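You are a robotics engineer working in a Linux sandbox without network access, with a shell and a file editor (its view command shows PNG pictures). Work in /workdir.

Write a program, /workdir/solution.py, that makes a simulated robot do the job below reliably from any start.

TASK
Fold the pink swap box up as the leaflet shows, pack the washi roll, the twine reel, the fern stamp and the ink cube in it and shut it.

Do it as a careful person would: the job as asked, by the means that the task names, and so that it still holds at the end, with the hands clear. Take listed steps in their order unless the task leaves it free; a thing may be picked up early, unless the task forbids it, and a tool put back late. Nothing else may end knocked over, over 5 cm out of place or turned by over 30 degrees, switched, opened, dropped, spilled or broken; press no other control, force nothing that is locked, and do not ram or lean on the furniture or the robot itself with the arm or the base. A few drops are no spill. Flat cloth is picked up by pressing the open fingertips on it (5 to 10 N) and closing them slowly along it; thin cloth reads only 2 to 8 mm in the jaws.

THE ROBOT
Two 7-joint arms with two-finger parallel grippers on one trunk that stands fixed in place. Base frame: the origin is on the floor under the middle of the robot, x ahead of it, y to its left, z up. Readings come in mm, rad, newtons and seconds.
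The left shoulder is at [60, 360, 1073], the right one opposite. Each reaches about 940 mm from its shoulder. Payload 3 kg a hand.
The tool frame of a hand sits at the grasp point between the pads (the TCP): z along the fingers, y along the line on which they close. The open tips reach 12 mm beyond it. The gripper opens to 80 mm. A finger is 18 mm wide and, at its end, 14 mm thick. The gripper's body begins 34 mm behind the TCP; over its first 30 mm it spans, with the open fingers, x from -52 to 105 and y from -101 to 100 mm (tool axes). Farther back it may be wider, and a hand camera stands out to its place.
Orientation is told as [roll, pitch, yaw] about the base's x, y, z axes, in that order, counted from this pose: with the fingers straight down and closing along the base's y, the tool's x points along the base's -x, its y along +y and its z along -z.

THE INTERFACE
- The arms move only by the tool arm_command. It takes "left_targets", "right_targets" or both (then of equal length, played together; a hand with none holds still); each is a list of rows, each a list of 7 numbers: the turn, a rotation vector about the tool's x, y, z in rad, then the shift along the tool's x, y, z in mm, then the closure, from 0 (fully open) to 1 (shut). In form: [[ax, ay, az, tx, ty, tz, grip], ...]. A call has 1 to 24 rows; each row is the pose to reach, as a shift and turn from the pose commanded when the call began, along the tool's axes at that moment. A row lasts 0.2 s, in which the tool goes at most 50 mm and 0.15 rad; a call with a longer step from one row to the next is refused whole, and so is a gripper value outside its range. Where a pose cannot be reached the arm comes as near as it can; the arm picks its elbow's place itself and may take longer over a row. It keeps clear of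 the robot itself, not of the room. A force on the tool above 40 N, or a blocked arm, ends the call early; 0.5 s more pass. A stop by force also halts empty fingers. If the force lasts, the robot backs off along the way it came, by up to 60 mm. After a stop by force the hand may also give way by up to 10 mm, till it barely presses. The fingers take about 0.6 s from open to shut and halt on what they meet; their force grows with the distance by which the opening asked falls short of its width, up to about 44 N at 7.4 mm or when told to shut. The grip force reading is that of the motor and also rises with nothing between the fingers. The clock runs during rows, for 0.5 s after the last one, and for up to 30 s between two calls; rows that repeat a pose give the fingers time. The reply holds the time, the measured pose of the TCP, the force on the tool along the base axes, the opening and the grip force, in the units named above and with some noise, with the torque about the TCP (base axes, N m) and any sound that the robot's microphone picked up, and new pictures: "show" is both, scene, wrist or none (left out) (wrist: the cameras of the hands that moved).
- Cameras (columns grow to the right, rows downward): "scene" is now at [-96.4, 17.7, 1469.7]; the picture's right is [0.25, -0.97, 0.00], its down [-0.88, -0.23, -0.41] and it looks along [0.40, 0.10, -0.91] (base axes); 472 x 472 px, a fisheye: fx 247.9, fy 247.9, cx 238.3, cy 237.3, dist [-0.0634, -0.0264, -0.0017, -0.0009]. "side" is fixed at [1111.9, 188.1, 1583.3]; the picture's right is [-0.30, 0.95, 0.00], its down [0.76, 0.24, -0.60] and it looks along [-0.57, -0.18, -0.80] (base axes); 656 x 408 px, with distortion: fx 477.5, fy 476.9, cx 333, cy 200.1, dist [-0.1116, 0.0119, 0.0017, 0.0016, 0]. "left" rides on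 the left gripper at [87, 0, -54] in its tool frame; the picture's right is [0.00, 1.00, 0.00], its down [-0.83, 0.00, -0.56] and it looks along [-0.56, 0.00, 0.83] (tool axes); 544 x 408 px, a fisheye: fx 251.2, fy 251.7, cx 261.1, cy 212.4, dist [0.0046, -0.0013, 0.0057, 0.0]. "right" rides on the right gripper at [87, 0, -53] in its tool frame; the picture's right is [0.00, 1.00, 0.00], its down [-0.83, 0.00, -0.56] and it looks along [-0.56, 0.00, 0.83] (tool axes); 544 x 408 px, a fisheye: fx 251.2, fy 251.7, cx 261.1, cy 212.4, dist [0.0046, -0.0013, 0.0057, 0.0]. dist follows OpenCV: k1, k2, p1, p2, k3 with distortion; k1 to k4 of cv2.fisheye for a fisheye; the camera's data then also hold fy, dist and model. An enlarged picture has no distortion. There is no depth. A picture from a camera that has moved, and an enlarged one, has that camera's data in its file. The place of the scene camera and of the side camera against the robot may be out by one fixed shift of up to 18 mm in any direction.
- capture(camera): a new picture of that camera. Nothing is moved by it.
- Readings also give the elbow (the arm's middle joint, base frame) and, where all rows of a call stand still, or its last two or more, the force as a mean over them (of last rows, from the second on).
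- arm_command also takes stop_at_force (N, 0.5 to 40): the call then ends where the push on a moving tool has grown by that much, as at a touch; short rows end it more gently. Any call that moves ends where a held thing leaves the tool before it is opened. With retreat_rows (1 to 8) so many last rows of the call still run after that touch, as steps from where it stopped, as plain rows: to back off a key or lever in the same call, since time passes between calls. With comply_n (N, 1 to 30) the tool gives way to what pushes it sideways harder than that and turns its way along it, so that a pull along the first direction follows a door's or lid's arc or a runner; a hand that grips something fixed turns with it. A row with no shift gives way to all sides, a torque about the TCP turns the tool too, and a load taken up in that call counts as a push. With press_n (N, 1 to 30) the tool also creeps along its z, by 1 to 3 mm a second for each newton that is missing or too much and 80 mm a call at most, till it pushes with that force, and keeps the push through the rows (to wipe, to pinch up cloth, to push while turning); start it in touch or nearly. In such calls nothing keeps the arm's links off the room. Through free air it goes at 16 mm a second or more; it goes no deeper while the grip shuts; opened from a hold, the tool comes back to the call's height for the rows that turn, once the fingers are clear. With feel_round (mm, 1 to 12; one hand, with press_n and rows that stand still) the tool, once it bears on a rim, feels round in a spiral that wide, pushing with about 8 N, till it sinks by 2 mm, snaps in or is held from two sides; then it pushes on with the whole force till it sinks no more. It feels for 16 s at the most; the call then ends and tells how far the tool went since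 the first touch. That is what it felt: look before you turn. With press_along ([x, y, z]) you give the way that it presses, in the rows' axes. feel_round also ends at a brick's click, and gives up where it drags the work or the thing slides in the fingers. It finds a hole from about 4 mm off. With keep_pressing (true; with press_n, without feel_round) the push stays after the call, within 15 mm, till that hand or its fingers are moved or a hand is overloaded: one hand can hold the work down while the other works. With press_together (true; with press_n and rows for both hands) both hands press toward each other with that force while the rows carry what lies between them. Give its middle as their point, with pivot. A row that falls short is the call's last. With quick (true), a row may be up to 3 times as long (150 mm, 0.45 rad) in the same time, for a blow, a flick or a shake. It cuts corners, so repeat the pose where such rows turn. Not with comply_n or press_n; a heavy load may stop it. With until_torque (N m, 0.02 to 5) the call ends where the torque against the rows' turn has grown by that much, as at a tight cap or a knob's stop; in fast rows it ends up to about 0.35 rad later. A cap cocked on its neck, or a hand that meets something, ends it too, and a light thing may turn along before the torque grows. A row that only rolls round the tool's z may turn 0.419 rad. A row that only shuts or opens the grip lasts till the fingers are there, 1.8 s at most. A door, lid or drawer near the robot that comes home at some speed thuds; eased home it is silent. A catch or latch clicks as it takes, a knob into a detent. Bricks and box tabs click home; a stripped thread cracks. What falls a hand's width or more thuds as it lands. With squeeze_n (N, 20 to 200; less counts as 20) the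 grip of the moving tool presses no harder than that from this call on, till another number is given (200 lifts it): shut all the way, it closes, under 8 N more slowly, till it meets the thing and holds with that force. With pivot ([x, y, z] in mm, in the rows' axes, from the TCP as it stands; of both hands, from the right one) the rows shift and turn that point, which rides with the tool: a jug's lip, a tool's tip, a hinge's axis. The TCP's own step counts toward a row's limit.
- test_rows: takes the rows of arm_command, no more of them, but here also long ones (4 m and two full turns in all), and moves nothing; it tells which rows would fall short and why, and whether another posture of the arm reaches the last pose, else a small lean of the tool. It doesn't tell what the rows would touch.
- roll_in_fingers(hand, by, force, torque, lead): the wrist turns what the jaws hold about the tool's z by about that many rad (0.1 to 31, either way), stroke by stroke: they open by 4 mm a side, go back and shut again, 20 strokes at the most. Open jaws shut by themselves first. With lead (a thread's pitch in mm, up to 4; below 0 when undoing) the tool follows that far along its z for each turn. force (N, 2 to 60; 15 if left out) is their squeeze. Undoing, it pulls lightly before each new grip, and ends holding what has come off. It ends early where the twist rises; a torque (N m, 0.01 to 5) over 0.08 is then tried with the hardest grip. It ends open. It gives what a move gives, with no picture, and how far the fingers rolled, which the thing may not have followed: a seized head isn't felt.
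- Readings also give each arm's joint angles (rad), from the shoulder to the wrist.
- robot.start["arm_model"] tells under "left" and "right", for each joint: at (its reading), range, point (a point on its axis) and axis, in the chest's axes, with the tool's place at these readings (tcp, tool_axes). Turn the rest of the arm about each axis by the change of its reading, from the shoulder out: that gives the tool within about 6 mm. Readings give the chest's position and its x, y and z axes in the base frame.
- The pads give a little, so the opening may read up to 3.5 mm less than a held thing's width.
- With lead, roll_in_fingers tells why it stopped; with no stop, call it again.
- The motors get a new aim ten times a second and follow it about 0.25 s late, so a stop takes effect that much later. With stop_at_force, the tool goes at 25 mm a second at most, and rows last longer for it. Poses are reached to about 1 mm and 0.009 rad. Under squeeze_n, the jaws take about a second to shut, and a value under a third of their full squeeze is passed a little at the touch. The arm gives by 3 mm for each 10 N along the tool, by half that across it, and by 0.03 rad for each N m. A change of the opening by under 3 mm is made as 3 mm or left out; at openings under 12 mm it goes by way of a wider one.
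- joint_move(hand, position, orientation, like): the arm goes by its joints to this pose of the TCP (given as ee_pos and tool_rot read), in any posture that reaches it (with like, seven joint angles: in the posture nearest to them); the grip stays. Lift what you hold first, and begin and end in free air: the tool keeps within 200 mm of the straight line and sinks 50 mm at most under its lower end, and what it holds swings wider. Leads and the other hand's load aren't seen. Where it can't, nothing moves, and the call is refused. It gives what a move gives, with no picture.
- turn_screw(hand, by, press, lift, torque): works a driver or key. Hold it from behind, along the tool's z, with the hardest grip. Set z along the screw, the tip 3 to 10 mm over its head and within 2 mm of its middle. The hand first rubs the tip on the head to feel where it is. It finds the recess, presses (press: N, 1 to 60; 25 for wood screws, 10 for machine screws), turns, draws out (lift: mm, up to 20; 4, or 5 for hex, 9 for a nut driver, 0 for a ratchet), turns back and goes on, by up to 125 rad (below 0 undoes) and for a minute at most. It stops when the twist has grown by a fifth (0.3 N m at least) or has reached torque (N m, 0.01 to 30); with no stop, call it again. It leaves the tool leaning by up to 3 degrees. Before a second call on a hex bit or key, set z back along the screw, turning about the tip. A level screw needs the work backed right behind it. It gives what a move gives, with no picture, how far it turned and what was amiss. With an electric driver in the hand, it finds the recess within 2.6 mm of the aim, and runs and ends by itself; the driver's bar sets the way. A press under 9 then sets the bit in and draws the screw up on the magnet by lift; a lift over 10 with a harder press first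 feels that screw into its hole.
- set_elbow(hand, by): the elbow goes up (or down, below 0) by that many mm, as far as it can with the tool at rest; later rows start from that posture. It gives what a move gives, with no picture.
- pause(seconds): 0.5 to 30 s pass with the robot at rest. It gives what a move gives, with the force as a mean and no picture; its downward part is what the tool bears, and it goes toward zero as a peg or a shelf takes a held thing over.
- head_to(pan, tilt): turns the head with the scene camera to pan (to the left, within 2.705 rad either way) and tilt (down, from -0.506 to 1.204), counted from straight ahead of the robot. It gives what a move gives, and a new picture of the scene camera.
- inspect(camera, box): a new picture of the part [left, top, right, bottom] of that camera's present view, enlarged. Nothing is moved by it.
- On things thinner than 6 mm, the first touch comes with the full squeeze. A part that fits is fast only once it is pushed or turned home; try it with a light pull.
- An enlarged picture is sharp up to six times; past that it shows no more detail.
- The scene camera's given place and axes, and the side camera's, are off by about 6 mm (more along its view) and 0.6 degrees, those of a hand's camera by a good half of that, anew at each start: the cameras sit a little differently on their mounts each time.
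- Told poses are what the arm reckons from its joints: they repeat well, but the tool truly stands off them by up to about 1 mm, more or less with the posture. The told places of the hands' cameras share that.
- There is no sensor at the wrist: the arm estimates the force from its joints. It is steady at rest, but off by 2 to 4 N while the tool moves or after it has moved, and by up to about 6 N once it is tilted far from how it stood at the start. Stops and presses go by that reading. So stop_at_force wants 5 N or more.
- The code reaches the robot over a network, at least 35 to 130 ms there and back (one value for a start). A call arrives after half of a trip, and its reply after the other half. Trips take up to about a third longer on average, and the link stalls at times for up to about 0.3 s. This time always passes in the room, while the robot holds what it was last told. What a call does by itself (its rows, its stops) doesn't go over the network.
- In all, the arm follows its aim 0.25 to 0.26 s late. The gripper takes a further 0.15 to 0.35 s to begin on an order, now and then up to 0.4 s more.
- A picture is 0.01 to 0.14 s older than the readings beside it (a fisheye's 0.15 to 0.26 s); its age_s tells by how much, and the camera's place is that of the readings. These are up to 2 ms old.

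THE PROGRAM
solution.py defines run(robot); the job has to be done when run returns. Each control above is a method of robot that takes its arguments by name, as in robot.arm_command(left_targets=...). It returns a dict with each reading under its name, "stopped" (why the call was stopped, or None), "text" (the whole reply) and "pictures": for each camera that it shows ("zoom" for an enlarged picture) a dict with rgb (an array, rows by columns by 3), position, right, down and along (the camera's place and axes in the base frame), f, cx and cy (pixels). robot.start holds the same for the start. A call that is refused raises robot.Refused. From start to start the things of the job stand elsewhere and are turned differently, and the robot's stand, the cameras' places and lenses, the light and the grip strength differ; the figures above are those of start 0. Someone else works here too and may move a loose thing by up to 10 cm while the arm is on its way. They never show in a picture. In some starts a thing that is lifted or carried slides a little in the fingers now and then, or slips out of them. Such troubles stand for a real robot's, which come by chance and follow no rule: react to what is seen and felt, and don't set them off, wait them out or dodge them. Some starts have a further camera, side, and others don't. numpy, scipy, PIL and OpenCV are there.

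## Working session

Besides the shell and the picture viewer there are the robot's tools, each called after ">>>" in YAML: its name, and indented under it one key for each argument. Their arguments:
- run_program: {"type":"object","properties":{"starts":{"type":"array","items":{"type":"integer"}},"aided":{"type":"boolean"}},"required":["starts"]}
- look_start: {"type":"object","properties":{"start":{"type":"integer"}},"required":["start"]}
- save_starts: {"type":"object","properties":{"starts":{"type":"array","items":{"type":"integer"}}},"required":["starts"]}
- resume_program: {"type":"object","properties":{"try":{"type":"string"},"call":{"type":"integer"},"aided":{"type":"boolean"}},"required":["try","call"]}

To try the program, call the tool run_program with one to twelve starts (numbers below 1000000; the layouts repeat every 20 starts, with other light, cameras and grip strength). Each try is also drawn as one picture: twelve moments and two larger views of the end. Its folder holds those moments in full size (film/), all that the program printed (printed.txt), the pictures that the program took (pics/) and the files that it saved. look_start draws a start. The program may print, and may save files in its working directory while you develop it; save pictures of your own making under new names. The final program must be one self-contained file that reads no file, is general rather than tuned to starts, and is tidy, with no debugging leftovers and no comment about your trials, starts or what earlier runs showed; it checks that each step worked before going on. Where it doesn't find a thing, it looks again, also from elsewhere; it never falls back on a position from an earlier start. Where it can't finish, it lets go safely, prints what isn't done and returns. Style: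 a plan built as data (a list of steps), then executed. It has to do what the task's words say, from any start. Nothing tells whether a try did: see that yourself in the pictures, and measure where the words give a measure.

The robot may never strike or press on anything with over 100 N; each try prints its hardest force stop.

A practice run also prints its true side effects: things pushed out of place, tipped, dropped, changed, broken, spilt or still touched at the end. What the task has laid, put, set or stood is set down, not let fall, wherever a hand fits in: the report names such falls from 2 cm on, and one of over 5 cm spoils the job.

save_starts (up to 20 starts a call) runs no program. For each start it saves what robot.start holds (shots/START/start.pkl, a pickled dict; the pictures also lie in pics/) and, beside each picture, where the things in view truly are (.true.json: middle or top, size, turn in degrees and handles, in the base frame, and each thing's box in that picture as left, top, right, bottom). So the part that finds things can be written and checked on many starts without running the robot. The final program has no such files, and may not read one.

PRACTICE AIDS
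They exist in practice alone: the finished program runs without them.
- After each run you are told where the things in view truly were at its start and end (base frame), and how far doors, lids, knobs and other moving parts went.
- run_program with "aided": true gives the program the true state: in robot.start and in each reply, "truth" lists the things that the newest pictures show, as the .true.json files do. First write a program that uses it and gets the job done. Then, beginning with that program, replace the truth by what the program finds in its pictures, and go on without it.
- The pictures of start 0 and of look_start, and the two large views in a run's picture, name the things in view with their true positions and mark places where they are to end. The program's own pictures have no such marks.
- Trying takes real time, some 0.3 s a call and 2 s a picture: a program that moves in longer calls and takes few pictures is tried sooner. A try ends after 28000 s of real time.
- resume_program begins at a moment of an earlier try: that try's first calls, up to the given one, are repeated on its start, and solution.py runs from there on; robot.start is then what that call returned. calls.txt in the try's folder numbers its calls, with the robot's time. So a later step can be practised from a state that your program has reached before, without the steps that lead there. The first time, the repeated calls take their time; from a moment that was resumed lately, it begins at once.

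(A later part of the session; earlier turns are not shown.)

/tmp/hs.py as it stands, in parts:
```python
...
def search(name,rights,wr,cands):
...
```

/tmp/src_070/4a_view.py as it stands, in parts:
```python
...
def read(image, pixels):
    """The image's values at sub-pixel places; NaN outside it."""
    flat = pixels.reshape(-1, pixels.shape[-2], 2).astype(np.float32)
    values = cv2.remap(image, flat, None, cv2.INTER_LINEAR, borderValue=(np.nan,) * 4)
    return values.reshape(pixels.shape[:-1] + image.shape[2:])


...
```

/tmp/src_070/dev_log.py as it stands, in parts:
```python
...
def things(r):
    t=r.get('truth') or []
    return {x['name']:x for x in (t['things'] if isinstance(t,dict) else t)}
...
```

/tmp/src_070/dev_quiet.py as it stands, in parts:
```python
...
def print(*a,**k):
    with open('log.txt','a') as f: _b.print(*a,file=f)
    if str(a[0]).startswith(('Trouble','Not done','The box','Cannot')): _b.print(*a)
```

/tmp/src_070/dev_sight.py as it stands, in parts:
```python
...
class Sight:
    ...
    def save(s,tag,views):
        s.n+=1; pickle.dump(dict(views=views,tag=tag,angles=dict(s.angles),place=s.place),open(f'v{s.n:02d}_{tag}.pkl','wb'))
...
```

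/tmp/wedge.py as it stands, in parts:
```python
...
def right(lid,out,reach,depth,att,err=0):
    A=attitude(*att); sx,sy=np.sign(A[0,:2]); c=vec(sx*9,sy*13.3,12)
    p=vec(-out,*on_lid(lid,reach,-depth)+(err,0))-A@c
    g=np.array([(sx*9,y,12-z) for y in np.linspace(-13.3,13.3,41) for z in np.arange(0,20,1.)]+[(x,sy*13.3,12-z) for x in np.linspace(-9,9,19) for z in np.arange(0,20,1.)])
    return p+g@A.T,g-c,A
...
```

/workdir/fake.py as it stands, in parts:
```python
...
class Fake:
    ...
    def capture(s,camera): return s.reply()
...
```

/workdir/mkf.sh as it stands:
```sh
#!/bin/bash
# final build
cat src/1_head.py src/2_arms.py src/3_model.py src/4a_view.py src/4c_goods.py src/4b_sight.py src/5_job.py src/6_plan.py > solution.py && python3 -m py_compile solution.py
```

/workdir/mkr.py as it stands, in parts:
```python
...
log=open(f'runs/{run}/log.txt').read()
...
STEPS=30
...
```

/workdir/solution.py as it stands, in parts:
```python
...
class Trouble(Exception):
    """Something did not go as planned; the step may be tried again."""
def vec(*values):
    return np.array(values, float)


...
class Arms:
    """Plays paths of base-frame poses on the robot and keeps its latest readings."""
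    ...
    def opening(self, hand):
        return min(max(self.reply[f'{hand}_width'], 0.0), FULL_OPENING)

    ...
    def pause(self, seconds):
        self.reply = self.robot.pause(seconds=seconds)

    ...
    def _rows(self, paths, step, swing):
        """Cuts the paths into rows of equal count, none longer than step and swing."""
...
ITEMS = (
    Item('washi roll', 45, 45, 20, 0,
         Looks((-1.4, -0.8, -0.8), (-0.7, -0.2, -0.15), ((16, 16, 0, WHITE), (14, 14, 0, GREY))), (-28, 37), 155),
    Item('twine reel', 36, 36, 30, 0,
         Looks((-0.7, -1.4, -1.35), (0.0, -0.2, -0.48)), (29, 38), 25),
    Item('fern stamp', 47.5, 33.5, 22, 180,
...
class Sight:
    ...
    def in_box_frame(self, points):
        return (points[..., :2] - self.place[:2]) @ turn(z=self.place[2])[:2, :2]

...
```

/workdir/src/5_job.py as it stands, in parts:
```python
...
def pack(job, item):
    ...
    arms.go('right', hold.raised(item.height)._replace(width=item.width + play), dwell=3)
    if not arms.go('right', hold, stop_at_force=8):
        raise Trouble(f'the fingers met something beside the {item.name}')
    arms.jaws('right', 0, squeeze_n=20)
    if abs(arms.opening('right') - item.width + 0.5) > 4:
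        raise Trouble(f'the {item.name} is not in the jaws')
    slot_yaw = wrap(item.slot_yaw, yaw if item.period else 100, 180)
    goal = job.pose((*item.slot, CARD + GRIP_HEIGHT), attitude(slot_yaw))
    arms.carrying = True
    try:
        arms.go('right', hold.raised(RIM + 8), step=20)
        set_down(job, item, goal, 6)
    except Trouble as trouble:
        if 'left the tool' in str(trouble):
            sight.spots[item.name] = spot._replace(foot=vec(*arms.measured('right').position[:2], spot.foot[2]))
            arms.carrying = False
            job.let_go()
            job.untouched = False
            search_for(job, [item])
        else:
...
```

```bash
cd /workdir; python3 - <<'E'
p='src/5_job.py'
s=open(p).read()
s=s.replace('''    arms.carrying = True
    try:
''','''    arms.carrying = True
    job.placed.discard(item.name)
    try:
''')
open(p,'w').write(s)
E
cat src/dev_log.py | cut -c1-190; for r in runs/068_*; do echo $r $(ls $r/*.pkl | xargs -n1 basename | tail -12 | tr '\n' ' ' | sed 's/.pkl//g'); done | head -3; tail -32 runs/068_start140/log.txt | cut -c1-100 | head -16
```

```text
# ---- development: compare sight with the truth
import pickle,time as _time
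TN={'pink swap box '+k:v for k,v in {'right side':'far side','left side':'near side','right back ear':'far back ear','left back ear':'near back ear','right front ear':'far front ear','left f
def things(r):
    t=r.get('truth') or []
    return {x['name']:x for x in (t['things'] if isinstance(t,dict) else t)}
def true_place(F):
    M={'back wall':(0,79),'front wall':(0,-79),'left side':(-74,0.5),'right side':(74,0.5)}
    b=F['pink swap box']; A=[(0,0)];B=[b['centre'][:2]]
    for k,v in M.items():
        if 'pink swap box '+k in F: A.append(v);B.append(F['pink swap box '+k]['pivot'][:2])
    A=np.array(A,float);B=np.array(B,float); a=A-A.mean(0); c=B-B.mean(0)
    yaw=np.degrees(np.arctan2((a[:,0]*c[:,1]-a[:,1]*c[:,0]).sum(),(a*c).sum())) if len(A)>1 else b['yaw']
    yaw=np.clip(yaw,b['yaw']-.5,b['yaw']+.5)
    return vec(*(B.mean(0)-turn(z=yaw)[:2,:2]@A.mean(0)),yaw)
class Spy:
    def __init__(s,r): s.r=r; s.F={}
    def __getattr__(s,k):
        f=getattr(s.r,k)
        if k not in('capture','inspect'): return f
        def g(**a):
            x=f(**a); s.F.update(things(x)); return x
        return g
OVERRIDE=False; LOG=dict(n=0,views=[])
_vinit=View.__init__
def vinit(self,picture,camera,mount,blinds=()):
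    _vinit(self,picture,camera,mount,blinds); self.args=(dict(picture),camera,np.array(mount),[np.array(b) for b in blinds]); LOG['views'].append(self.args)
View.__init__=vinit
def dump(s,tag,**k):
    LOG['n']+=1; pickle.dump(dict(views=LOG['views'],truth=s.robot.F,table=s.table,place=s.place,angles=s.angles,mounts=s.mounts,**k),open(f"v{LOG['n']:02d}_{tag}.pkl",'wb')); LOG['views']=[
_sinit=Sight.__init__
def sinit(self,robot,arms): _sinit(self,Spy(robot),arms)
Sight.__init__=sinit
_cal=Sight.calibrate
def cal(s,views,table_is_felt=False):
    F=s.robot.F; p0=s.place.copy()
    try: _cal(s,views,table_is_felt)
    finally:
        if 'pink swap box' in F: print('   calib from',p0-true_place(F),'err',s.place-true_place(F),'z %.1f'%s.table,*s.mounts.values())
        if not table_is_felt: dump(s,'calib',p0=p0); s.robot.F=F
Sight.calibrate=cal
_fb=Sight.find_box; FIT=[0]; _tb=track_box
def track_box(*a):
    r=_tb(*a); FIT[0]=r[1]; return r
def fb(s,loose,expected):
    s.robot.F={}; LOG['views']=[]; before=np.r_[s.place,list(s.angles.values())]; t=_time.process_time(); ok=_fb(s,loose,expected); s.fit=FIT[0]; F=s.robot.F; t=_time.process_time()-t
    T={TN[k]:v['now'] for k,v in F.items() if k in TN}; tp=true_place(F) if 'pink swap box' in F else None
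    print(f'   v{LOG["n"]+1}',s.place,'' if tp is None else s.place-tp,f'fit {s.fit:.2f} {t:.0f}s',' '.join(f'{k.replace(" ","_")}={v:.0f}'+(f'({T[k]:.0f})' if k in T else '') for k,v in s.a
    dump(s,'box',before=before,loose=loose,expected=expected,tp=tp,T=T)
    if OVERRIDE:
        bad=[k for k in T if abs(T[k]-s.angles[k])>9 and k not in('wall top','inner wall')]
        if tp is not None and np.any(abs(tp-s.place)>(5,5,2.5)): bad.append('place')
        if bad:
            print('   OVERRIDE',bad); s.angles.update(T)
            if tp is not None: s.shift_box(tp)
    return ok
Sight.find_box=fb
_fi=find_item
def find_item(view,item,*a):
    sc,sp=_fi(view,item,*a); t=CUR[0].sight.robot.F.get(item.name)
    LOG.setdefault('line',[]).append(f'{item.name[0]} {sc:.2f}'+(f' {sp.foot[:2]-t["centre"][:2]}'+(f' {wrap(sp.yaw-t["yaw"],0,item.period):.0f}' if item.period else '')+(f' tilt {t["tilt"]}
    return sc,sp
_fg=Sight.find_goods
def fg(s,view,items,middle,half,**k):
    r=_fg(s,view,items,middle,half,**k); print(f'   v{LOG["n"]+1} goods',half,*LOG.pop('line',[])); dump(s,'goods',middle=middle,half=half); return r
Sight.find_goods=fg
_ft=PLAN[1].act
def ft(job):
    s=job.sight; print('   edge',s.edge_at(150).round(1),s.edge_yaw); _ft(job); print('   tray_end %.0f'%s.tray_end)
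object.__setattr__(PLAN[1],'act',ft)
runs/068_start132 v29_goods v30_box v31_goods v32_goods v33_box v34_goods v35_goods v36_box v37_box v38_box v39_box v40_box
runs/068_start136 v28_box v29_goods v30_goods v31_goods v32_box v33_goods v34_goods v35_box v36_box v37_box v38_box v39_box
runs/068_start137 v29_goods v30_box v31_goods v32_goods v33_box v34_goods v35_goods v36_box v37_box v38_box v39_box v40_box
   v17 [542.6  61.4  -0.9] [-0.4  0.4 -0.2] fit 0.96 3s back_wall=9(7) lid=5(6) far_wing=56(56)
669 fold the tuck in
   v18 [539.8  61.1  -1.5] [-0.2  0.8 -0.1] fit 0.90 3s back_wall=9(8) lid=5(6) tuck=91(96)
725 fold the near wing in
   v19 [542.   67.5  -1.3] [-0.4  0.5 -0.2] fit 0.90 3s back_wall=9(8) lid=4(6) tuck=85(90) near_win
769 pack the washi roll
769 slide the box into place
   v20 [582.   60.   -0.7] [-0.4  0.4 -0.3] fit 0.92 2s back_wall=10(8) lid=4(6)
   v21 goods 0 w 0.89 [-1.3  0.5]
   v22 goods 0 w 0.83 [-0.1 -1.1]
   v23 [583.1  60.8  -0.6] [-0.6  0.8 -0.3] fit 0.92 1s 
819 pack the twine reel
   v24 goods 0 t 0.87 [-1.8 -0.5]
   v25 goods 0 t 0.71 [-2.   0.5]
   v26 [583.2  60.9  -0.6] [-0.5  0.9 -0.2] fit 0.90 1s 
846 pack the fern stamp
```

```bash
cd /workdir; sed -i 's/^def fg(s,view,items,middle,half,\*\*k):/def fg(s,view,items,middle,half,*a,**k):/; s/r=_fg(s,view,items,middle,half,\*\*k)/r=_fg(s,view,items,middle,half,*a,**k)/' src/dev_log.py
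cat > src/dev_drop.py <<'E'

# ---- development: let things fall on the way
import random as _r, os as _os
_r.seed(_os.urandom(8))
DROPS={it.name:2 for it in ITEMS}; NOW=[None]; STEPS=4
_hov=hover_over
def hover_over(job,item):
    NOW[0]=item; _hov(job,item)
_m3=Arms.move
def m3(self,paths,step=45.0,swing=6.8,dwell=0,**k):
    it=NOW[0]
    if self.carrying and 'stop_at_force' not in k and DROPS[it.name]>0 and np.linalg.norm((paths['right'][-1].position-self.aim['right'].position)[:2])>30:
        DROPS[it.name]-=1
        rows=self._rows(paths,step,swing)['right']; n=_r.randrange(0,len(rows))
        rows=rows[:n]+[p._replace(width=self.opening('right')+7) for p in (rows+rows[-1:]*2)[n:n+3]]
        _m3(self,{'right':rows},99,99)
        self.pause(1)
        job=CUR[0]; at=job.sight.in_box_frame(self.aim['right'].position)
        F={}
        for cam in ('right','left'): F.update(things(self.robot.capture(camera=cam)))
        t=F.get(it.name)
        print('Trouble: DROP',it.name,'row',n,'at',at.round(),'->',t and (job.sight.in_box_frame(vec(*t['centre'])).round(),round(t['centre'][2]-760-it.height/2),t.get('tilt')))
        raise Trouble('left the tool')
    return _m3(self,paths,step,swing,dwell,**k)
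Arms.move=m3
E
cat > mkdrop.sh <<'E'
#!/bin/bash
# mkdrop.sh RUN : dev build that resumes before packing and drops things; prints the call to resume at
r=$1
v=$(awk '/pack the washi roll/{f=1} f&&/goods/{exit} /^   v[0-9]+ \[/{v=$1} END{print v}' runs/$r/log.txt)
./mkr.py $r $v "pack the washi" && cat src/dev_drop.py >> solution.py
t=$(grep -m1 "pack the twine" runs/$r/log.txt | cut -d' ' -f1)
echo $v; awk -v t=$t '$2<t-25 && $4=="inspect"{p=q; q=r; r=$1" "$2} END{print p"; "q"; "r}' runs/$r/calls.txt; grep "pack the washi" runs/$r/log.txt
E
chmod +x mkdrop.sh; ./mkdrop.sh 068_start140; awk '$2>765 && $2<822' runs/068_start140/calls.txt | awk '{printf "%s:%s:%s  ",$1,$2,substr($4,1,4)} END{print ""}'
```

```text
v20
446 769.0; 449 777.0; 460 791.8
769 pack the washi roll
441:766.8:arm_  442:767.9:join  443:768.8:join  444:768.9:capt  445:768.9:capt  446:769.0:insp  447:775.8:arm_  448:777.0:arm_  449:777.0:insp  450:779.5:arm_  451:781.2:arm_  452:782.5:arm_  453:784.3:arm_  454:786.0:arm_  455:789.6:arm_  456:790.5:arm_  457:791.6:join  458:791.7:capt  459:791.7:capt  460:791.8:insp  461:795.3:arm_  462:796.6:arm_  463:796.7:capt  464:798.1:arm_  465:799.4:arm_  466:801.4:arm_  467:802.5:arm_  468:805.7:arm_  469:805.7:insp  470:808.9:arm_  471:810.6:arm_  472:812.0:arm_  473:813.7:arm_  474:813.8:capt  475:815.2:arm_  476:817.9:arm_  477:818.9:arm_  478:818.9:capt  479:819.0:capt  480:819.0:insp  481:821.4:arm_  
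```

>>> resume_program:
  try: "runs/068_start140"
  call: 460
  aided: true

```text
start 140: the program ran to its end; ended at 1696 s after 488 calls; force stops 0; side effects: twine reel was let fall 5 cm into its place; picture: runs/074_start140/film.png
truly, at the start (base frame, mm): pink swap box middle [646.0, 144.0, 761.0], turned -1.0 degrees; washi roll middle [679.0, -223.0, 774.0], turned -100.0 degrees; pink swap box inside top [646.0, 146.0, 763.0], turned -1.0 degrees; twine reel middle [665.0, -301.0, 779.0], turned -100.0 degrees; fern stamp middle [601.0, -209.0, 775.0], turned -96.0 degrees; ink cube middle [587.0, -287.0, 774.0], turned -105.0 degrees; box leaflet middle [855.0, 217.0, 883.0], turned -89.0 degrees; pink swap box right side middle [742.0, 143.0, 761.0], turned to 0.0 degrees (shut 90.0, open 0.0); pink swap box back wall middle [647.0, 245.0, 761.0], turned to -0.0 degrees (shut 90.0, open 0.0); pink swap box right back ear middle [743.0, 243.0, 761.0], turned to 0.0 degrees (shut 90.0, open 0.0); pink swap box left side middle [551.0, 145.0, 761.0], turned to 0.0 degrees (shut 90.0, open 0.0); pink swap box front wall middle [645.0, 43.0, 761.0], turned to -0.0 degrees (shut 90.0, open 0.0); pink swap box left back ear middle [552.0, 245.0, 761.0], turned to 0.0 degrees (shut 90.0, open 0.0); pink swap box right front ear middle [741.0, 40.0, 761.0], turned to -0.0 degrees (shut 90.0, open 0.0); pink swap box wall top middle [645.0, 19.0, 761.0], turned to 0.0 degrees (shut 90.0, open 0.0); pink swap box left front ear middle [550.0, 42.0, 761.0], turned to -0.0 degrees (shut 90.0, open 0.0)
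truly, at the end (base frame, mm): pink swap box middle [581.0, 60.0, 761.0], turned 0.0 degrees; washi roll middle [555.0, 97.0, 773.0], turned 97.0 degrees; pink swap box inside top [581.0, 62.0, 763.0], turned 0.0 degrees; twine reel middle [608.0, 98.0, 778.0], turned 87.0 degrees; fern stamp middle [623.0, -16.0, 817.0], turned -166.0 degrees; ink cube middle [586.0, -287.0, 774.0], turned -105.0 degrees; pink swap box lid flap middle [582.0, 320.0, 824.0], turned to 90.1 degrees (shut 90.0, open 0.0); pink swap box lid middle [582.0, 253.0, 788.0], turned to 6.9 degrees (shut 90.0, open 0.0); pink swap box right lid wing middle [661.0, 252.0, 802.0], turned to 55.7 degrees (shut 90.0, open 0.0); pink swap box left lid wing middle [504.0, 253.0, 802.0], turned to 56.6 degrees (shut 90.0, open 0.0); pink swap box wall top middle [580.0, -16.0, 805.0], turned to 85.1 degrees (shut 90.0, open 0.0); pink swap box front wall middle [580.0, -19.0, 783.0], turned to 89.3 degrees (shut 90.0, open 0.0); pink swap box inner wall middle [580.0, -12.0, 784.0], turned to 93.9 degrees (shut 90.0, open 0.0); pink swap box right front ear middle [628.0, -16.0, 783.0], turned to 89.5 degrees (shut 90.0, open 0.0); pink swap box left front ear middle [534.0, -15.0, 782.0], turned to 89.6 degrees (shut 90.0, open 0.0); pink swap box back wall middle [581.0, 161.0, 765.0], turned to 8.7 degrees (shut 90.0, open 0.0)
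truly, parts that move: pink swap box right side turns from 90 (shut) to 0 (open) degrees: 0 at the start, 0 to 140.8 on the way, 89.1 at the end; pink swap box back wall turns from 90 (shut) to 0 (open) degrees: -0 at the start, -1 to 8.7 on the way, 8.7 at the end; pink swap box right back ear turns from 90 (shut) to 0 (open) degrees: 0 at the start, -13.5 to 151 on the way, 88.3 at the end; pink swap box left side turns from 90 (shut) to 0 (open) degrees: 0 at the start, 0 to 139.5 on the way, 91.7 at the end; pink swap box front wall turns from 90 (shut) to 0 (open) degrees: -0 at the start, -0 to 90.8 on the way, 89.3 at the end; pink swap box left back ear turns from 90 (shut) to 0 (open) degrees: 0 at the start, -10.7 to 152.1 on the way, 88.9 at the end; pink swap box right front ear turns from 90 (shut) to 0 (open) degrees: -0 at the start, -13.5 to 150.5 on the way, 89.5 at the end; pink swap box wall top turns from 90 (shut) to 0 (open) degrees: 0 at the start, 0 to 97.7 on the way, 85.1 at the end
Trouble: DROP washi roll row 4 at [ 25. -96.] -> (array([  40., -136.]), 0, 0)
Trouble in "pack the washi roll": left the tool
Trouble: DROP washi roll row 8 at [-28.  37.] -> (array([-29.,  25.]), 3, 0)
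Trouble in "pack the washi roll": left the tool
Trouble in "pack the washi roll": the fingers met something beside the washi roll
Trouble: DROP twine reel row 12 at [29. 38.] -> (array([30., 22.]), 3, 0)
Trouble in "pack the twine reel": left the tool
Trouble: DROP fern stamp row 7 at [ 42. -85.] -> (array([  56., -134.]), 0, 0)
Trouble in "pack the fern stamp": left the tool
Trouble: DROP fern stamp row 0 at [ 38. -68.] -> (array([ 43., -76.]), 46, 6)
Trouble in "pack the fern stamp": left the tool
Trouble in "pack the fern stamp": the fern stamp does not stay in its place
Trouble in "pack the fern stamp": the fern stamp does not stay in its place
Trouble in "pack the fern stamp": the fern stamp does not stay in its place
Trouble in "pack the fern stamp": the fern stamp does not stay in its place
Not done pack the fern stamp
```

>>> resume_program:
  try: "runs/068_start140"
  call: 460
  aided: true

```text
start 140: the program ran to its end; ended at 1056 s after 208 calls; force stops 5, the hardest at 40 N; side effects: swap fern was dropped, not set down; fern stamp was let fall 5 cm into its place; picture: runs/075_start140/film.png
truly, at the start (base frame, mm): pink swap box middle [646.0, 144.0, 761.0], turned -1.0 degrees; washi roll middle [679.0, -223.0, 774.0], turned -100.0 degrees; pink swap box inside top [646.0, 146.0, 763.0], turned -1.0 degrees; twine reel middle [665.0, -301.0, 779.0], turned -100.0 degrees; fern stamp middle [601.0, -209.0, 775.0], turned -96.0 degrees; ink cube middle [587.0, -287.0, 774.0], turned -105.0 degrees; box leaflet middle [855.0, 217.0, 883.0], turned -89.0 degrees; pink swap box right side middle [742.0, 143.0, 761.0], turned to 0.0 degrees (shut 90.0, open 0.0); pink swap box back wall middle [647.0, 245.0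, 761.0], turned to -0.0 degrees (shut 90.0, open 0.0); pink swap box right back ear middle [743.0, 243.0, 761.0], turned to 0.0 degrees (shut 90.0, open 0.0); pink swap box left side middle [551.0, 145.0, 761.0], turned to 0.0 degrees (shut 90.0, open 0.0); pink swap box front wall middle [645.0, 43.0, 761.0], turned to -0.0 degrees (shut 90.0, open 0.0); pink swap box left back ear middle [552.0, 245.0, 761.0], turned to 0.0 degrees (shut 90.0, open 0.0); pink swap box right front ear middle [741.0, 40.0, 761.0], turned to -0.0 degrees (shut 90.0, open 0.0); pink swap box wall top middle [645.0, 19.0, 761.0], turned to 0.0 degrees (shut 90.0, open 0.0); pink swap box left front ear middle [550.0, 42.0, 761.0], turned to -0.0 degrees (shut 90.0, open 0.0)
truly, at the end (base frame, mm): pink swap box middle [584.0, 66.0, 761.0], turned -1.0 degrees; washi roll middle [555.0, 101.0, 773.0], turned 36.0 degrees; pink swap box inside top [584.0, 68.0, 763.0], turned -1.0 degrees; twine reel middle [616.0, 103.0, 778.0], turned 75.0 degrees; fern stamp middle [612.0, 31.0, 774.0], turned -177.0 degrees; ink cube middle [586.0, -287.0, 774.0], turned -105.0 degrees; pink swap box lid flap middle [587.0, 323.0, 830.0], turned to 90.1 degrees (shut 90.0, open 0.0); pink swap box lid middle [587.0, 258.0, 792.0], turned to 7.9 degrees (shut 90.0, open 0.0); pink swap box left lid wing middle [508.0, 258.0, 805.0], turned to 56.6 degrees (shut 90.0, open 0.0); pink swap box right lid wing middle [665.0, 256.0, 805.0], turned to 55.7 degrees (shut 90.0, open 0.0); pink swap box wall top middle [583.0, -10.0, 804.0], turned to 93.7 degrees (shut 90.0, open 0.0); pink swap box front wall middle [583.0, -13.0, 783.0], turned to 89.3 degrees (shut 90.0, open 0.0); pink swap box inner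 wall middle [583.0, -6.0, 783.0], turned to 85.3 degrees (shut 90.0, open 0.0); pink swap box back wall middle [585.0, 166.0, 765.0], turned to 9.9 degrees (shut 90.0, open 0.0); cream goods tray middle [632.0, -255.0, 766.0], turned -100.0 degrees; pink swap box left back ear middle [535.0, 143.0, 783.0], turned to 88.6 degrees (shut 90.0, open 0.0)
truly, parts that move: pink swap box right side turns from 90 (shut) to 0 (open) degrees: 0 at the start, 0 to 89.8 on the way, 89.8 at the end; pink swap box back wall turns from 90 (shut) to 0 (open) degrees: -0 at the start, -0 to 9.9 on the way, 9.9 at the end; pink swap box right back ear turns from 90 (shut) to 0 (open) degrees: 0 at the start, 0 to 88.3 on the way, 88.1 at the end; pink swap box left side turns from 90 (shut) to 0 (open) degrees: 0 at the start, 0 to 89.8 on the way, 89.8 at the end; pink swap box front wall turns from 90 (shut) to 0 (open) degrees: -0 at the start, -0 to 89.6 on the way, 89.3 at the end; pink swap box left back ear turns from 90 (shut) to 0 (open) degrees: 0 at the start, 0 to 88.9 on the way, 88.6 at the end; pink swap box right front ear turns from 90 (shut) to 0 (open) degrees: -0 at the start, -0 to 89.5 on the way, 89.5 at the end; pink swap box wall top turns from 90 (shut) to 0 (open) degrees: 0 at the start, 0 to 94.2 on the way, 93.7 at the end
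Trouble: DROP washi roll row 3 at [  35. -123.] -> (array([  53., -166.]), 0, 0)
Trouble in "pack the washi roll": left the tool
Trouble: DROP washi roll row 7 at [-28.  37.] -> (array([-10., -14.]), 3, 0)
Trouble in "pack the washi roll": left the tool
Trouble: DROP twine reel row 11 at [29. 38.] -> (array([ 36., -22.]), 3, 0)
Trouble in "pack the twine reel": left the tool
Trouble: DROP twine reel row 1 at [29. 38.] -> (array([32., 24.]), 3, 0)
Trouble in "pack the twine reel": left the tool
Trouble: DROP fern stamp row 11 at [ 29. -23.] -> (array([ 29., -36.]), 3, 0)
Trouble in "pack the fern stamp": left the tool
Trouble in "pack the fern stamp": stopped in row 3 (right hand): the force on the tool passed its limit at 40 N (the readings are from after the stop); the commanded pose is now the measured one
Trouble in "pack the fern stamp": stopped in row 3 (right hand): the force on the tool passed its limit at 40 N (the readings are from after the stop); the commanded pose is now the measured one
Trouble in "pack the fern stamp": stopped in row 3 (right hand): the force on the tool passed its limit at 40 N (the readings are from after the stop); the commanded pose is now the measured one
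Trouble in "pack the fern stamp": stopped in row 3 (right hand): the force on the tool passed its limit at 40 N (the readings are from after the stop); the commanded pose is now the measured one
Trouble in "pack the fern stamp": stopped in row 3 (right hand): the force on the tool passed its limit at 40 N (the readings are from after the stop); the commanded pose is now the measured one
Not done pack the fern stamp
```

>>> resume_program:
  try: "runs/068_start140"
  call: 460
  aided: true

```text
start 140: the program ran to its end; ended at 1798 s after 545 calls; force stops 0; side effects: swap washi was dropped, not set down; washi roll was let fall 5 cm into its place; fern stamp was let fall 4 cm into its place; picture: runs/076_start140/film.png
truly, at the start (base frame, mm): pink swap box middle [646.0, 144.0, 761.0], turned -1.0 degrees; washi roll middle [679.0, -223.0, 774.0], turned -100.0 degrees; pink swap box inside top [646.0, 146.0, 763.0], turned -1.0 degrees; twine reel middle [665.0, -301.0, 779.0], turned -100.0 degrees; fern stamp middle [601.0, -209.0, 775.0], turned -96.0 degrees; ink cube middle [587.0, -287.0, 774.0], turned -105.0 degrees; box leaflet middle [855.0, 217.0, 883.0], turned -89.0 degrees; pink swap box right side middle [742.0, 143.0, 761.0], turned to 0.0 degrees (shut 90.0, open 0.0); pink swap box back wall middle [647.0, 245.0, 761.0], turned to -0.0 degrees (shut 90.0, open 0.0); pink swap box right back ear middle [743.0, 243.0, 761.0], turned to 0.0 degrees (shut 90.0, open 0.0); pink swap box left side middle [551.0, 145.0, 761.0], turned to 0.0 degrees (shut 90.0, open 0.0); pink swap box front wall middle [645.0, 43.0, 761.0], turned to -0.0 degrees (shut 90.0, open 0.0); pink swap box left back ear middle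 [552.0, 245.0, 761.0], turned to 0.0 degrees (shut 90.0, open 0.0); pink swap box right front ear middle [741.0, 40.0, 761.0], turned to -0.0 degrees (shut 90.0, open 0.0); pink swap box wall top middle [645.0, 19.0, 761.0], turned to 0.0 degrees (shut 90.0, open 0.0); pink swap box left front ear middle [550.0, 42.0, 761.0], turned to -0.0 degrees (shut 90.0, open 0.0)
truly, at the end (base frame, mm): pink swap box middle [582.0, 60.0, 761.0], turned 0.0 degrees; washi roll middle [554.0, 98.0, 773.0], turned 29.0 degrees; pink swap box inside top [582.0, 61.0, 763.0], turned 0.0 degrees; twine reel middle [611.0, 97.0, 778.0], turned 82.0 degrees; fern stamp middle [647.0, -158.0, 779.0], turned -115.0 degrees; ink cube middle [586.0, -287.0, 774.0], turned -105.0 degrees; pink swap box lid flap middle [585.0, 320.0, 822.0], turned to 90.1 degrees (shut 90.0, open 0.0); pink swap box lid middle [584.0, 253.0, 787.0], turned to 6.7 degrees (shut 90.0, open 0.0); pink swap box right lid wing middle [663.0, 251.0, 801.0], turned to 55.7 degrees (shut 90.0, open 0.0); pink swap box left lid wing middle [505.0, 253.0, 801.0], turned to 56.7 degrees (shut 90.0, open 0.0); pink swap box wall top middle [582.0, -16.0, 805.0], turned to 85.9 degrees (shut 90.0, open 0.0); pink swap box front wall middle [582.0, -20.0, 783.0], turned to 89.3 degrees (shut 90.0, open 0.0); pink swap box inner wall middle [582.0, -13.0, 784.0], turned to 93.1 degrees (shut 90.0, open 0.0); pink swap box back wall middle [583.0, 160.0, 765.0], turned to 8.2 degrees (shut 90.0, open 0.0); cream goods tray middle [633.0, -255.0, 766.0], turned -100.0 degrees; pink swap box right back ear middle [633.0, 136.0, 783.0], turned to 88.3 degrees (shut 90.0, open 0.0)
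truly, parts that move: pink swap box right side turns from 90 (shut) to 0 (open) degrees: 0 at the start, 0 to 89.1 on the way, 89.1 at the end; pink swap box back wall turns from 90 (shut) to 0 (open) degrees: -0 at the start, -0 to 8.2 on the way, 8.2 at the end; pink swap box right back ear turns from 90 (shut) to 0 (open) degrees: 0 at the start, 0 to 88.3 on the way, 88.3 at the end; pink swap box left side turns from 90 (shut) to 0 (open) degrees: 0 at the start, 0 to 89.1 on the way, 89.1 at the end; pink swap box front wall turns from 90 (shut) to 0 (open) degrees: -0 at the start, -0 to 89.3 on the way, 89.3 at the end; pink swap box left back ear turns from 90 (shut) to 0 (open) degrees: 0 at the start, 0 to 88.9 on the way, 88.9 at the end; pink swap box right front ear turns from 90 (shut) to 0 (open) degrees: -0 at the start, -0 to 89.5 on the way, 89.5 at the end; pink swap box wall top turns from 90 (shut) to 0 (open) degrees: 0 at the start, 0 to 85.9 on the way, 85.9 at the end
Trouble: DROP washi roll row 9 at [-28.  37.] -> (array([-13.,  -1.]), 3, 0)
Trouble in "pack the washi roll": left the tool
Trouble: DROP washi roll row 0 at [-19.   9.] -> (array([-17.,   4.]), 3, 0)
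Trouble in "pack the washi roll": left the tool
Trouble: DROP twine reel row 3 at [  62. -191.] -> (array([  68., -256.]), 4, 0)
Trouble in "pack the twine reel": left the tool
Trouble: DROP twine reel row 0 at [  55. -168.] -> (array([  65., -248.]), 8, 16)
Trouble in "pack the twine reel": left the tool
Trouble: DROP fern stamp row 2 at [  23. -174.] -> (array([  67., -217.]), 8, 161)
Trouble in "pack the fern stamp": left the tool
Trouble in "pack the fern stamp": the fern stamp does not stay in its place
Trouble in "pack the fern stamp": the fern stamp does not stay in its place
Trouble in "pack the fern stamp": the fern stamp does not stay in its place
Trouble in "pack the fern stamp": the fern stamp does not stay in its place
Trouble in "pack the fern stamp": the fern stamp does not stay in its place
Not done pack the fern stamp
```

```bash
cd /workdir; ./mkf.sh; grep -n "pause\|STOP" runs/076_start140/trace.txt | head -5; sed -n 1,62p runs/076_start140/trace.txt | cut -c1-135 | awk 'NR>14' | grep -v "^$" | tail -34; grep -v "^   v.* \[.*fit" runs/076_start140/log.txt | cut -c1-90 | sed -n 1,16p
```

```text
841.8 m2:1789 r [-18.6   2.9  67.1] F[ 0.1  2.5 -3. ] w44.2 q0.65,0.64,0.05,1.78,-0.04,0.74,-0.85 
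844.6 m2:1789 r [-28.1  36.7  67.5] F[-0.1  1.1 -2.6] w44.2 q0.50,0.70,0.28,1.70,-0.25,0.78,-1.79 
847.8 m2:1789 r [-27.8  37.1  12.6] F[-0.8 -0.2 -1.4] w44.2 q0.52,0.80,0.26,1.68,-0.28,0.70,-1.78 stopped in row 2 (right hand): the fo
849.6 m2:1789 r [-27.7  37.1  12.6] F[-0.8 -0.1 -1.2] w51.2 q0.52,0.80,0.26,1.68,-0.28,0.70,-1.78 
851.1 m2:1789 r [-27.9  37.1  65.2] F[-0.7  0.7 -0.2] w51.2 q0.49,0.70,0.28,1.70,-0.26,0.77,-1.78 
852.8 m2:1789 r [-28.   37.2  65.3] F[-0.9  0.3 -0.4] w79.9 q0.49,0.70,0.28,1.70,-0.26,0.77,-1.78 
854.3 m2:1789 r [-28.1  36.9 150.7] F[ 0.7  0.8 -1.8] w79.9 q0.46,0.56,0.33,1.70,-0.22,0.92,-1.81 
857.0 m2:1789 r [   0.3 -179.7  159.2] F[-1.6  1.5 -1.4] w79.9 q0.31,0.26,0.12,2.12,-0.04,0.77,-1.09 
858.0 m2:1789 l [ -0.1 239.9 159.7] F[ 1.2 -1.1  0.9] w79.9 q0.04,0.14,0.08,2.29,-0.02,0.72,-1.46 
== pack the twine reel
861.6 m2:1789 r [  87.6 -360.3  159.5] F[-0.   0.6 -1. ] w79.9 q0.13,0.35,-0.04,1.98,0.02,0.81,-1.57 
863.0 m2:1789 r [  87.6 -360.9   61.6] F[-0.1  1.7 -0.3] w79.9 q0.15,0.52,-0.05,2.00,0.04,0.62,-1.59 
864.5 m2:1789 r [  85.9 -361.9   44. ] F[-0.2  1.6 -0.6] w52.1 q0.16,0.56,-0.07,2.00,0.06,0.59,-1.52 
866.2 m2:1789 r [  86.3 -362.3   14. ] F[-0.6  0.2 -0.9] w52.1 q0.15,0.62,-0.06,1.98,0.07,0.54,-1.52 
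868.2 m2:1789 r [  86.2 -361.5   14.2] F[ 0.2  0.7 -1.4] w35.6 q0.15,0.62,-0.06,1.98,0.06,0.54,-1.52 
869.4 m2:1789 r [  85.6 -361.5   67.8] F[ 0.3  0.5 -2.4] w35.6 q0.15,0.51,-0.06,2.01,0.05,0.63,-1.51 
871.1 m2:1789 r [  61.9 -190.7   68.8] F[ 0.1  0.  -1.3] w42.6 q0.49,0.55,-0.12,1.93,0.09,0.67,-0.76 
874.3 m2:1789 r [  61.5 -190.4   68.7] F[-0.2  1.9 -2. ] w52.5 q0.49,0.55,-0.12,1.93,0.09,0.67,-0.77 
875.7 m2:1789 r [  61.  -190.7  149.8] F[ 1.3  0.2 -0.1] w52.5 q0.49,0.41,-0.12,1.92,0.06,0.82,-0.75 
877.4 m2:1789 r [  61.8 -209.9  157.7] F[-1.3  0.9 -1.7] w79.5 q0.39,0.37,-0.05,1.95,0.02,0.82,-1.24 
878.6 m2:1789 l [ -0.3 239.9 160.7] F[ 0.5 -0.9  0.3] w79.9 q0.04,0.14,0.08,2.29,-0.02,0.72,-1.45 
879.8 m2:1789 r [  -0.3 -179.5  160.4] F[-0.2  0.5 -0.6] w79.5 q0.45,0.25,-0.02,2.12,0.01,0.77,-1.13 
883.2 m2:1789 r [  65.9 -256.   160. ] F[-0.4 -0.5 -0.4] w79.5 q0.49,0.35,-0.23,1.98,0.11,0.82,-0.32 
884.5 m2:1789 r [  66.  -255.7   61.2] F[-0.2  0.2 -1.1] w79.5 q0.45,0.53,-0.18,1.99,0.16,0.63,-0.36 
886.0 m2:1789 r [  65.1 -255.6   43.7] F[1.4 0.9 0.5] w51.5 q0.45,0.57,-0.17,1.99,0.17,0.60,-0.36 
887.8 m2:1789 r [  65.7 -255.9   14. ] F[1.3 0.8 0.1] w51.5 q0.43,0.63,-0.16,1.97,0.18,0.55,-0.37 
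889.9 m2:1789 r [  65.7 -255.9   14. ] F[1.2 0.9 0.1] w35.6 q0.43,0.63,-0.16,1.97,0.18,0.55,-0.37 
891.2 m2:1789 r [  65.3 -256.    67.9] F[ 0.9  0.2 -0.7] w35.6 q0.45,0.52,-0.18,2.00,0.15,0.64,-0.35 
892.4 m2:1789 r [  54.8 -167.8   68.4] F[-0.   1.2 -0.4] w42.9 q0.59,0.57,-0.18,1.91,0.15,0.68,-0.19 
895.6 m2:1789 r [  54.5 -168.1   68.3] F[-0.2  1.5 -1. ] w52.8 q0.59,0.56,-0.18,1.92,0.16,0.68,-0.18 
896.9 m2:1789 r [  53.4 -167.6  149.9] F[ 0.8 -0.3 -2.5] w52.8 q0.60,0.42,-0.20,1.91,0.11,0.83,-0.15 
899.7 m2:1789 r [  55.3 -188.   157.7] F[-0.5 -0.3 -1.9] w79.9 q0.41,0.38,-0.03,1.94,0.01,0.82,-1.20 
900.9 m2:1789 l [ -0.  239.6 160. ] F[ 0.8 -0.9 -1.4] w79.9 q0.04,0.14,0.08,2.29,-0.02,0.72,-1.46 
902.1 m2:1789 r [   0.8 -179.8  160.4] F[ 0.1  0.1 -0.4] w79.9 q0.44,0.26,-0.01,2.12,0.01,0.77,-1.13 
792 pack the washi roll
   v1 goods 0 w 0.89 [-1.5 -0.5]
Trouble: DROP washi roll row 9 at [-28.  37.] -> (array([-13.,  -1.]), 3, 0)
   v2 goods 128 w 0.88 [-1.4  0.1]
Trouble in "pack the washi roll": left the tool
   v4 goods 0 w 0.90 [-1.8 -1.4]
Trouble: DROP washi roll row 0 at [-19.   9.] -> (array([-17.,   4.]), 3, 0)
   v5 goods 128 w 0.88 [-1.2 -0.3]
Trouble in "pack the washi roll": left the tool
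   v7 goods 0 w 0.89 [-1.7 -0.8]
   v8 goods 0 w 0.83 [ 0.  -1.1]
859 pack the twine reel
   v10 goods 0 t 0.85 [-1.5 -2. ]
Trouble: DROP twine reel row 3 at [  62. -191.] -> (array([  68., -256.]), 4, 0)
   v11 goods 128 t 0.81 [-2.   0.7]
Trouble in "pack the twine reel": left the tool
```

```bash
cd /workdir; python3 - <<'E'
import glob,re,collections
H=collections.defaultdict(list)
for f in sorted(glob.glob('runs/06[0-8]*/trace.txt')):
    cur=''
    for l in open(f):
        if l.startswith('=='): cur=l[3:].strip()
        m=re.search(r'set_down:\d+ r \[\s*(\S+)\s+(\S+)\s+(\S+?)\s*\].*stopped',l)
        if m: H[f.split('/')[1][:3]].append(float(m.group(3)))
for k,v in H.items():
    v=sorted(v); print(k,len(v),v[0],v[len(v)//2],v[-4:])
E
grep -n -A3 "^def span" src/1_head.py; grep -n "class Looks" -A8 src/3_model.py; python3 -c "
from PIL import Image
import glob
o=Image.new('RGB',(1000,300))
for k,r in enumerate(('074','076')):
    f=sorted(glob.glob(f'runs/{r}_start140/pics/*right.png'))
    o.paste(Image.open(f[-1]).crop((22,0,522,300)),(k*500,0))
o.save('my/odd.png')"
```

```text
060 17 10.8 11.3 [11.8, 11.9, 21.8, 66.5]
065 4 11.6 11.7 [11.6, 11.6, 11.7, 11.9]
068 32 9.7 11.4 [11.8, 12.0, 12.0, 15.4]
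48:def span(first, last, step):
49-    """Evenly spaced values from first to last, no further apart than step."""
50-    return np.linspace(first, last, int(np.ceil(abs(last - first) / step - 1e-9)) + 1)
51-
56:class Looks(NamedTuple):
57-    """Colours as the logarithms of red, green and blue, counted from those of the tray."""
58-    side: tuple
59-    top: tuple
60-    marks: tuple = ()                       # ellipses on the top: half axes, turn and colour
61-
62-
63-class Item(NamedTuple):
64-    """One of the goods: its size and looks, and where and with which yaw of the hand it is set in the box."""
```

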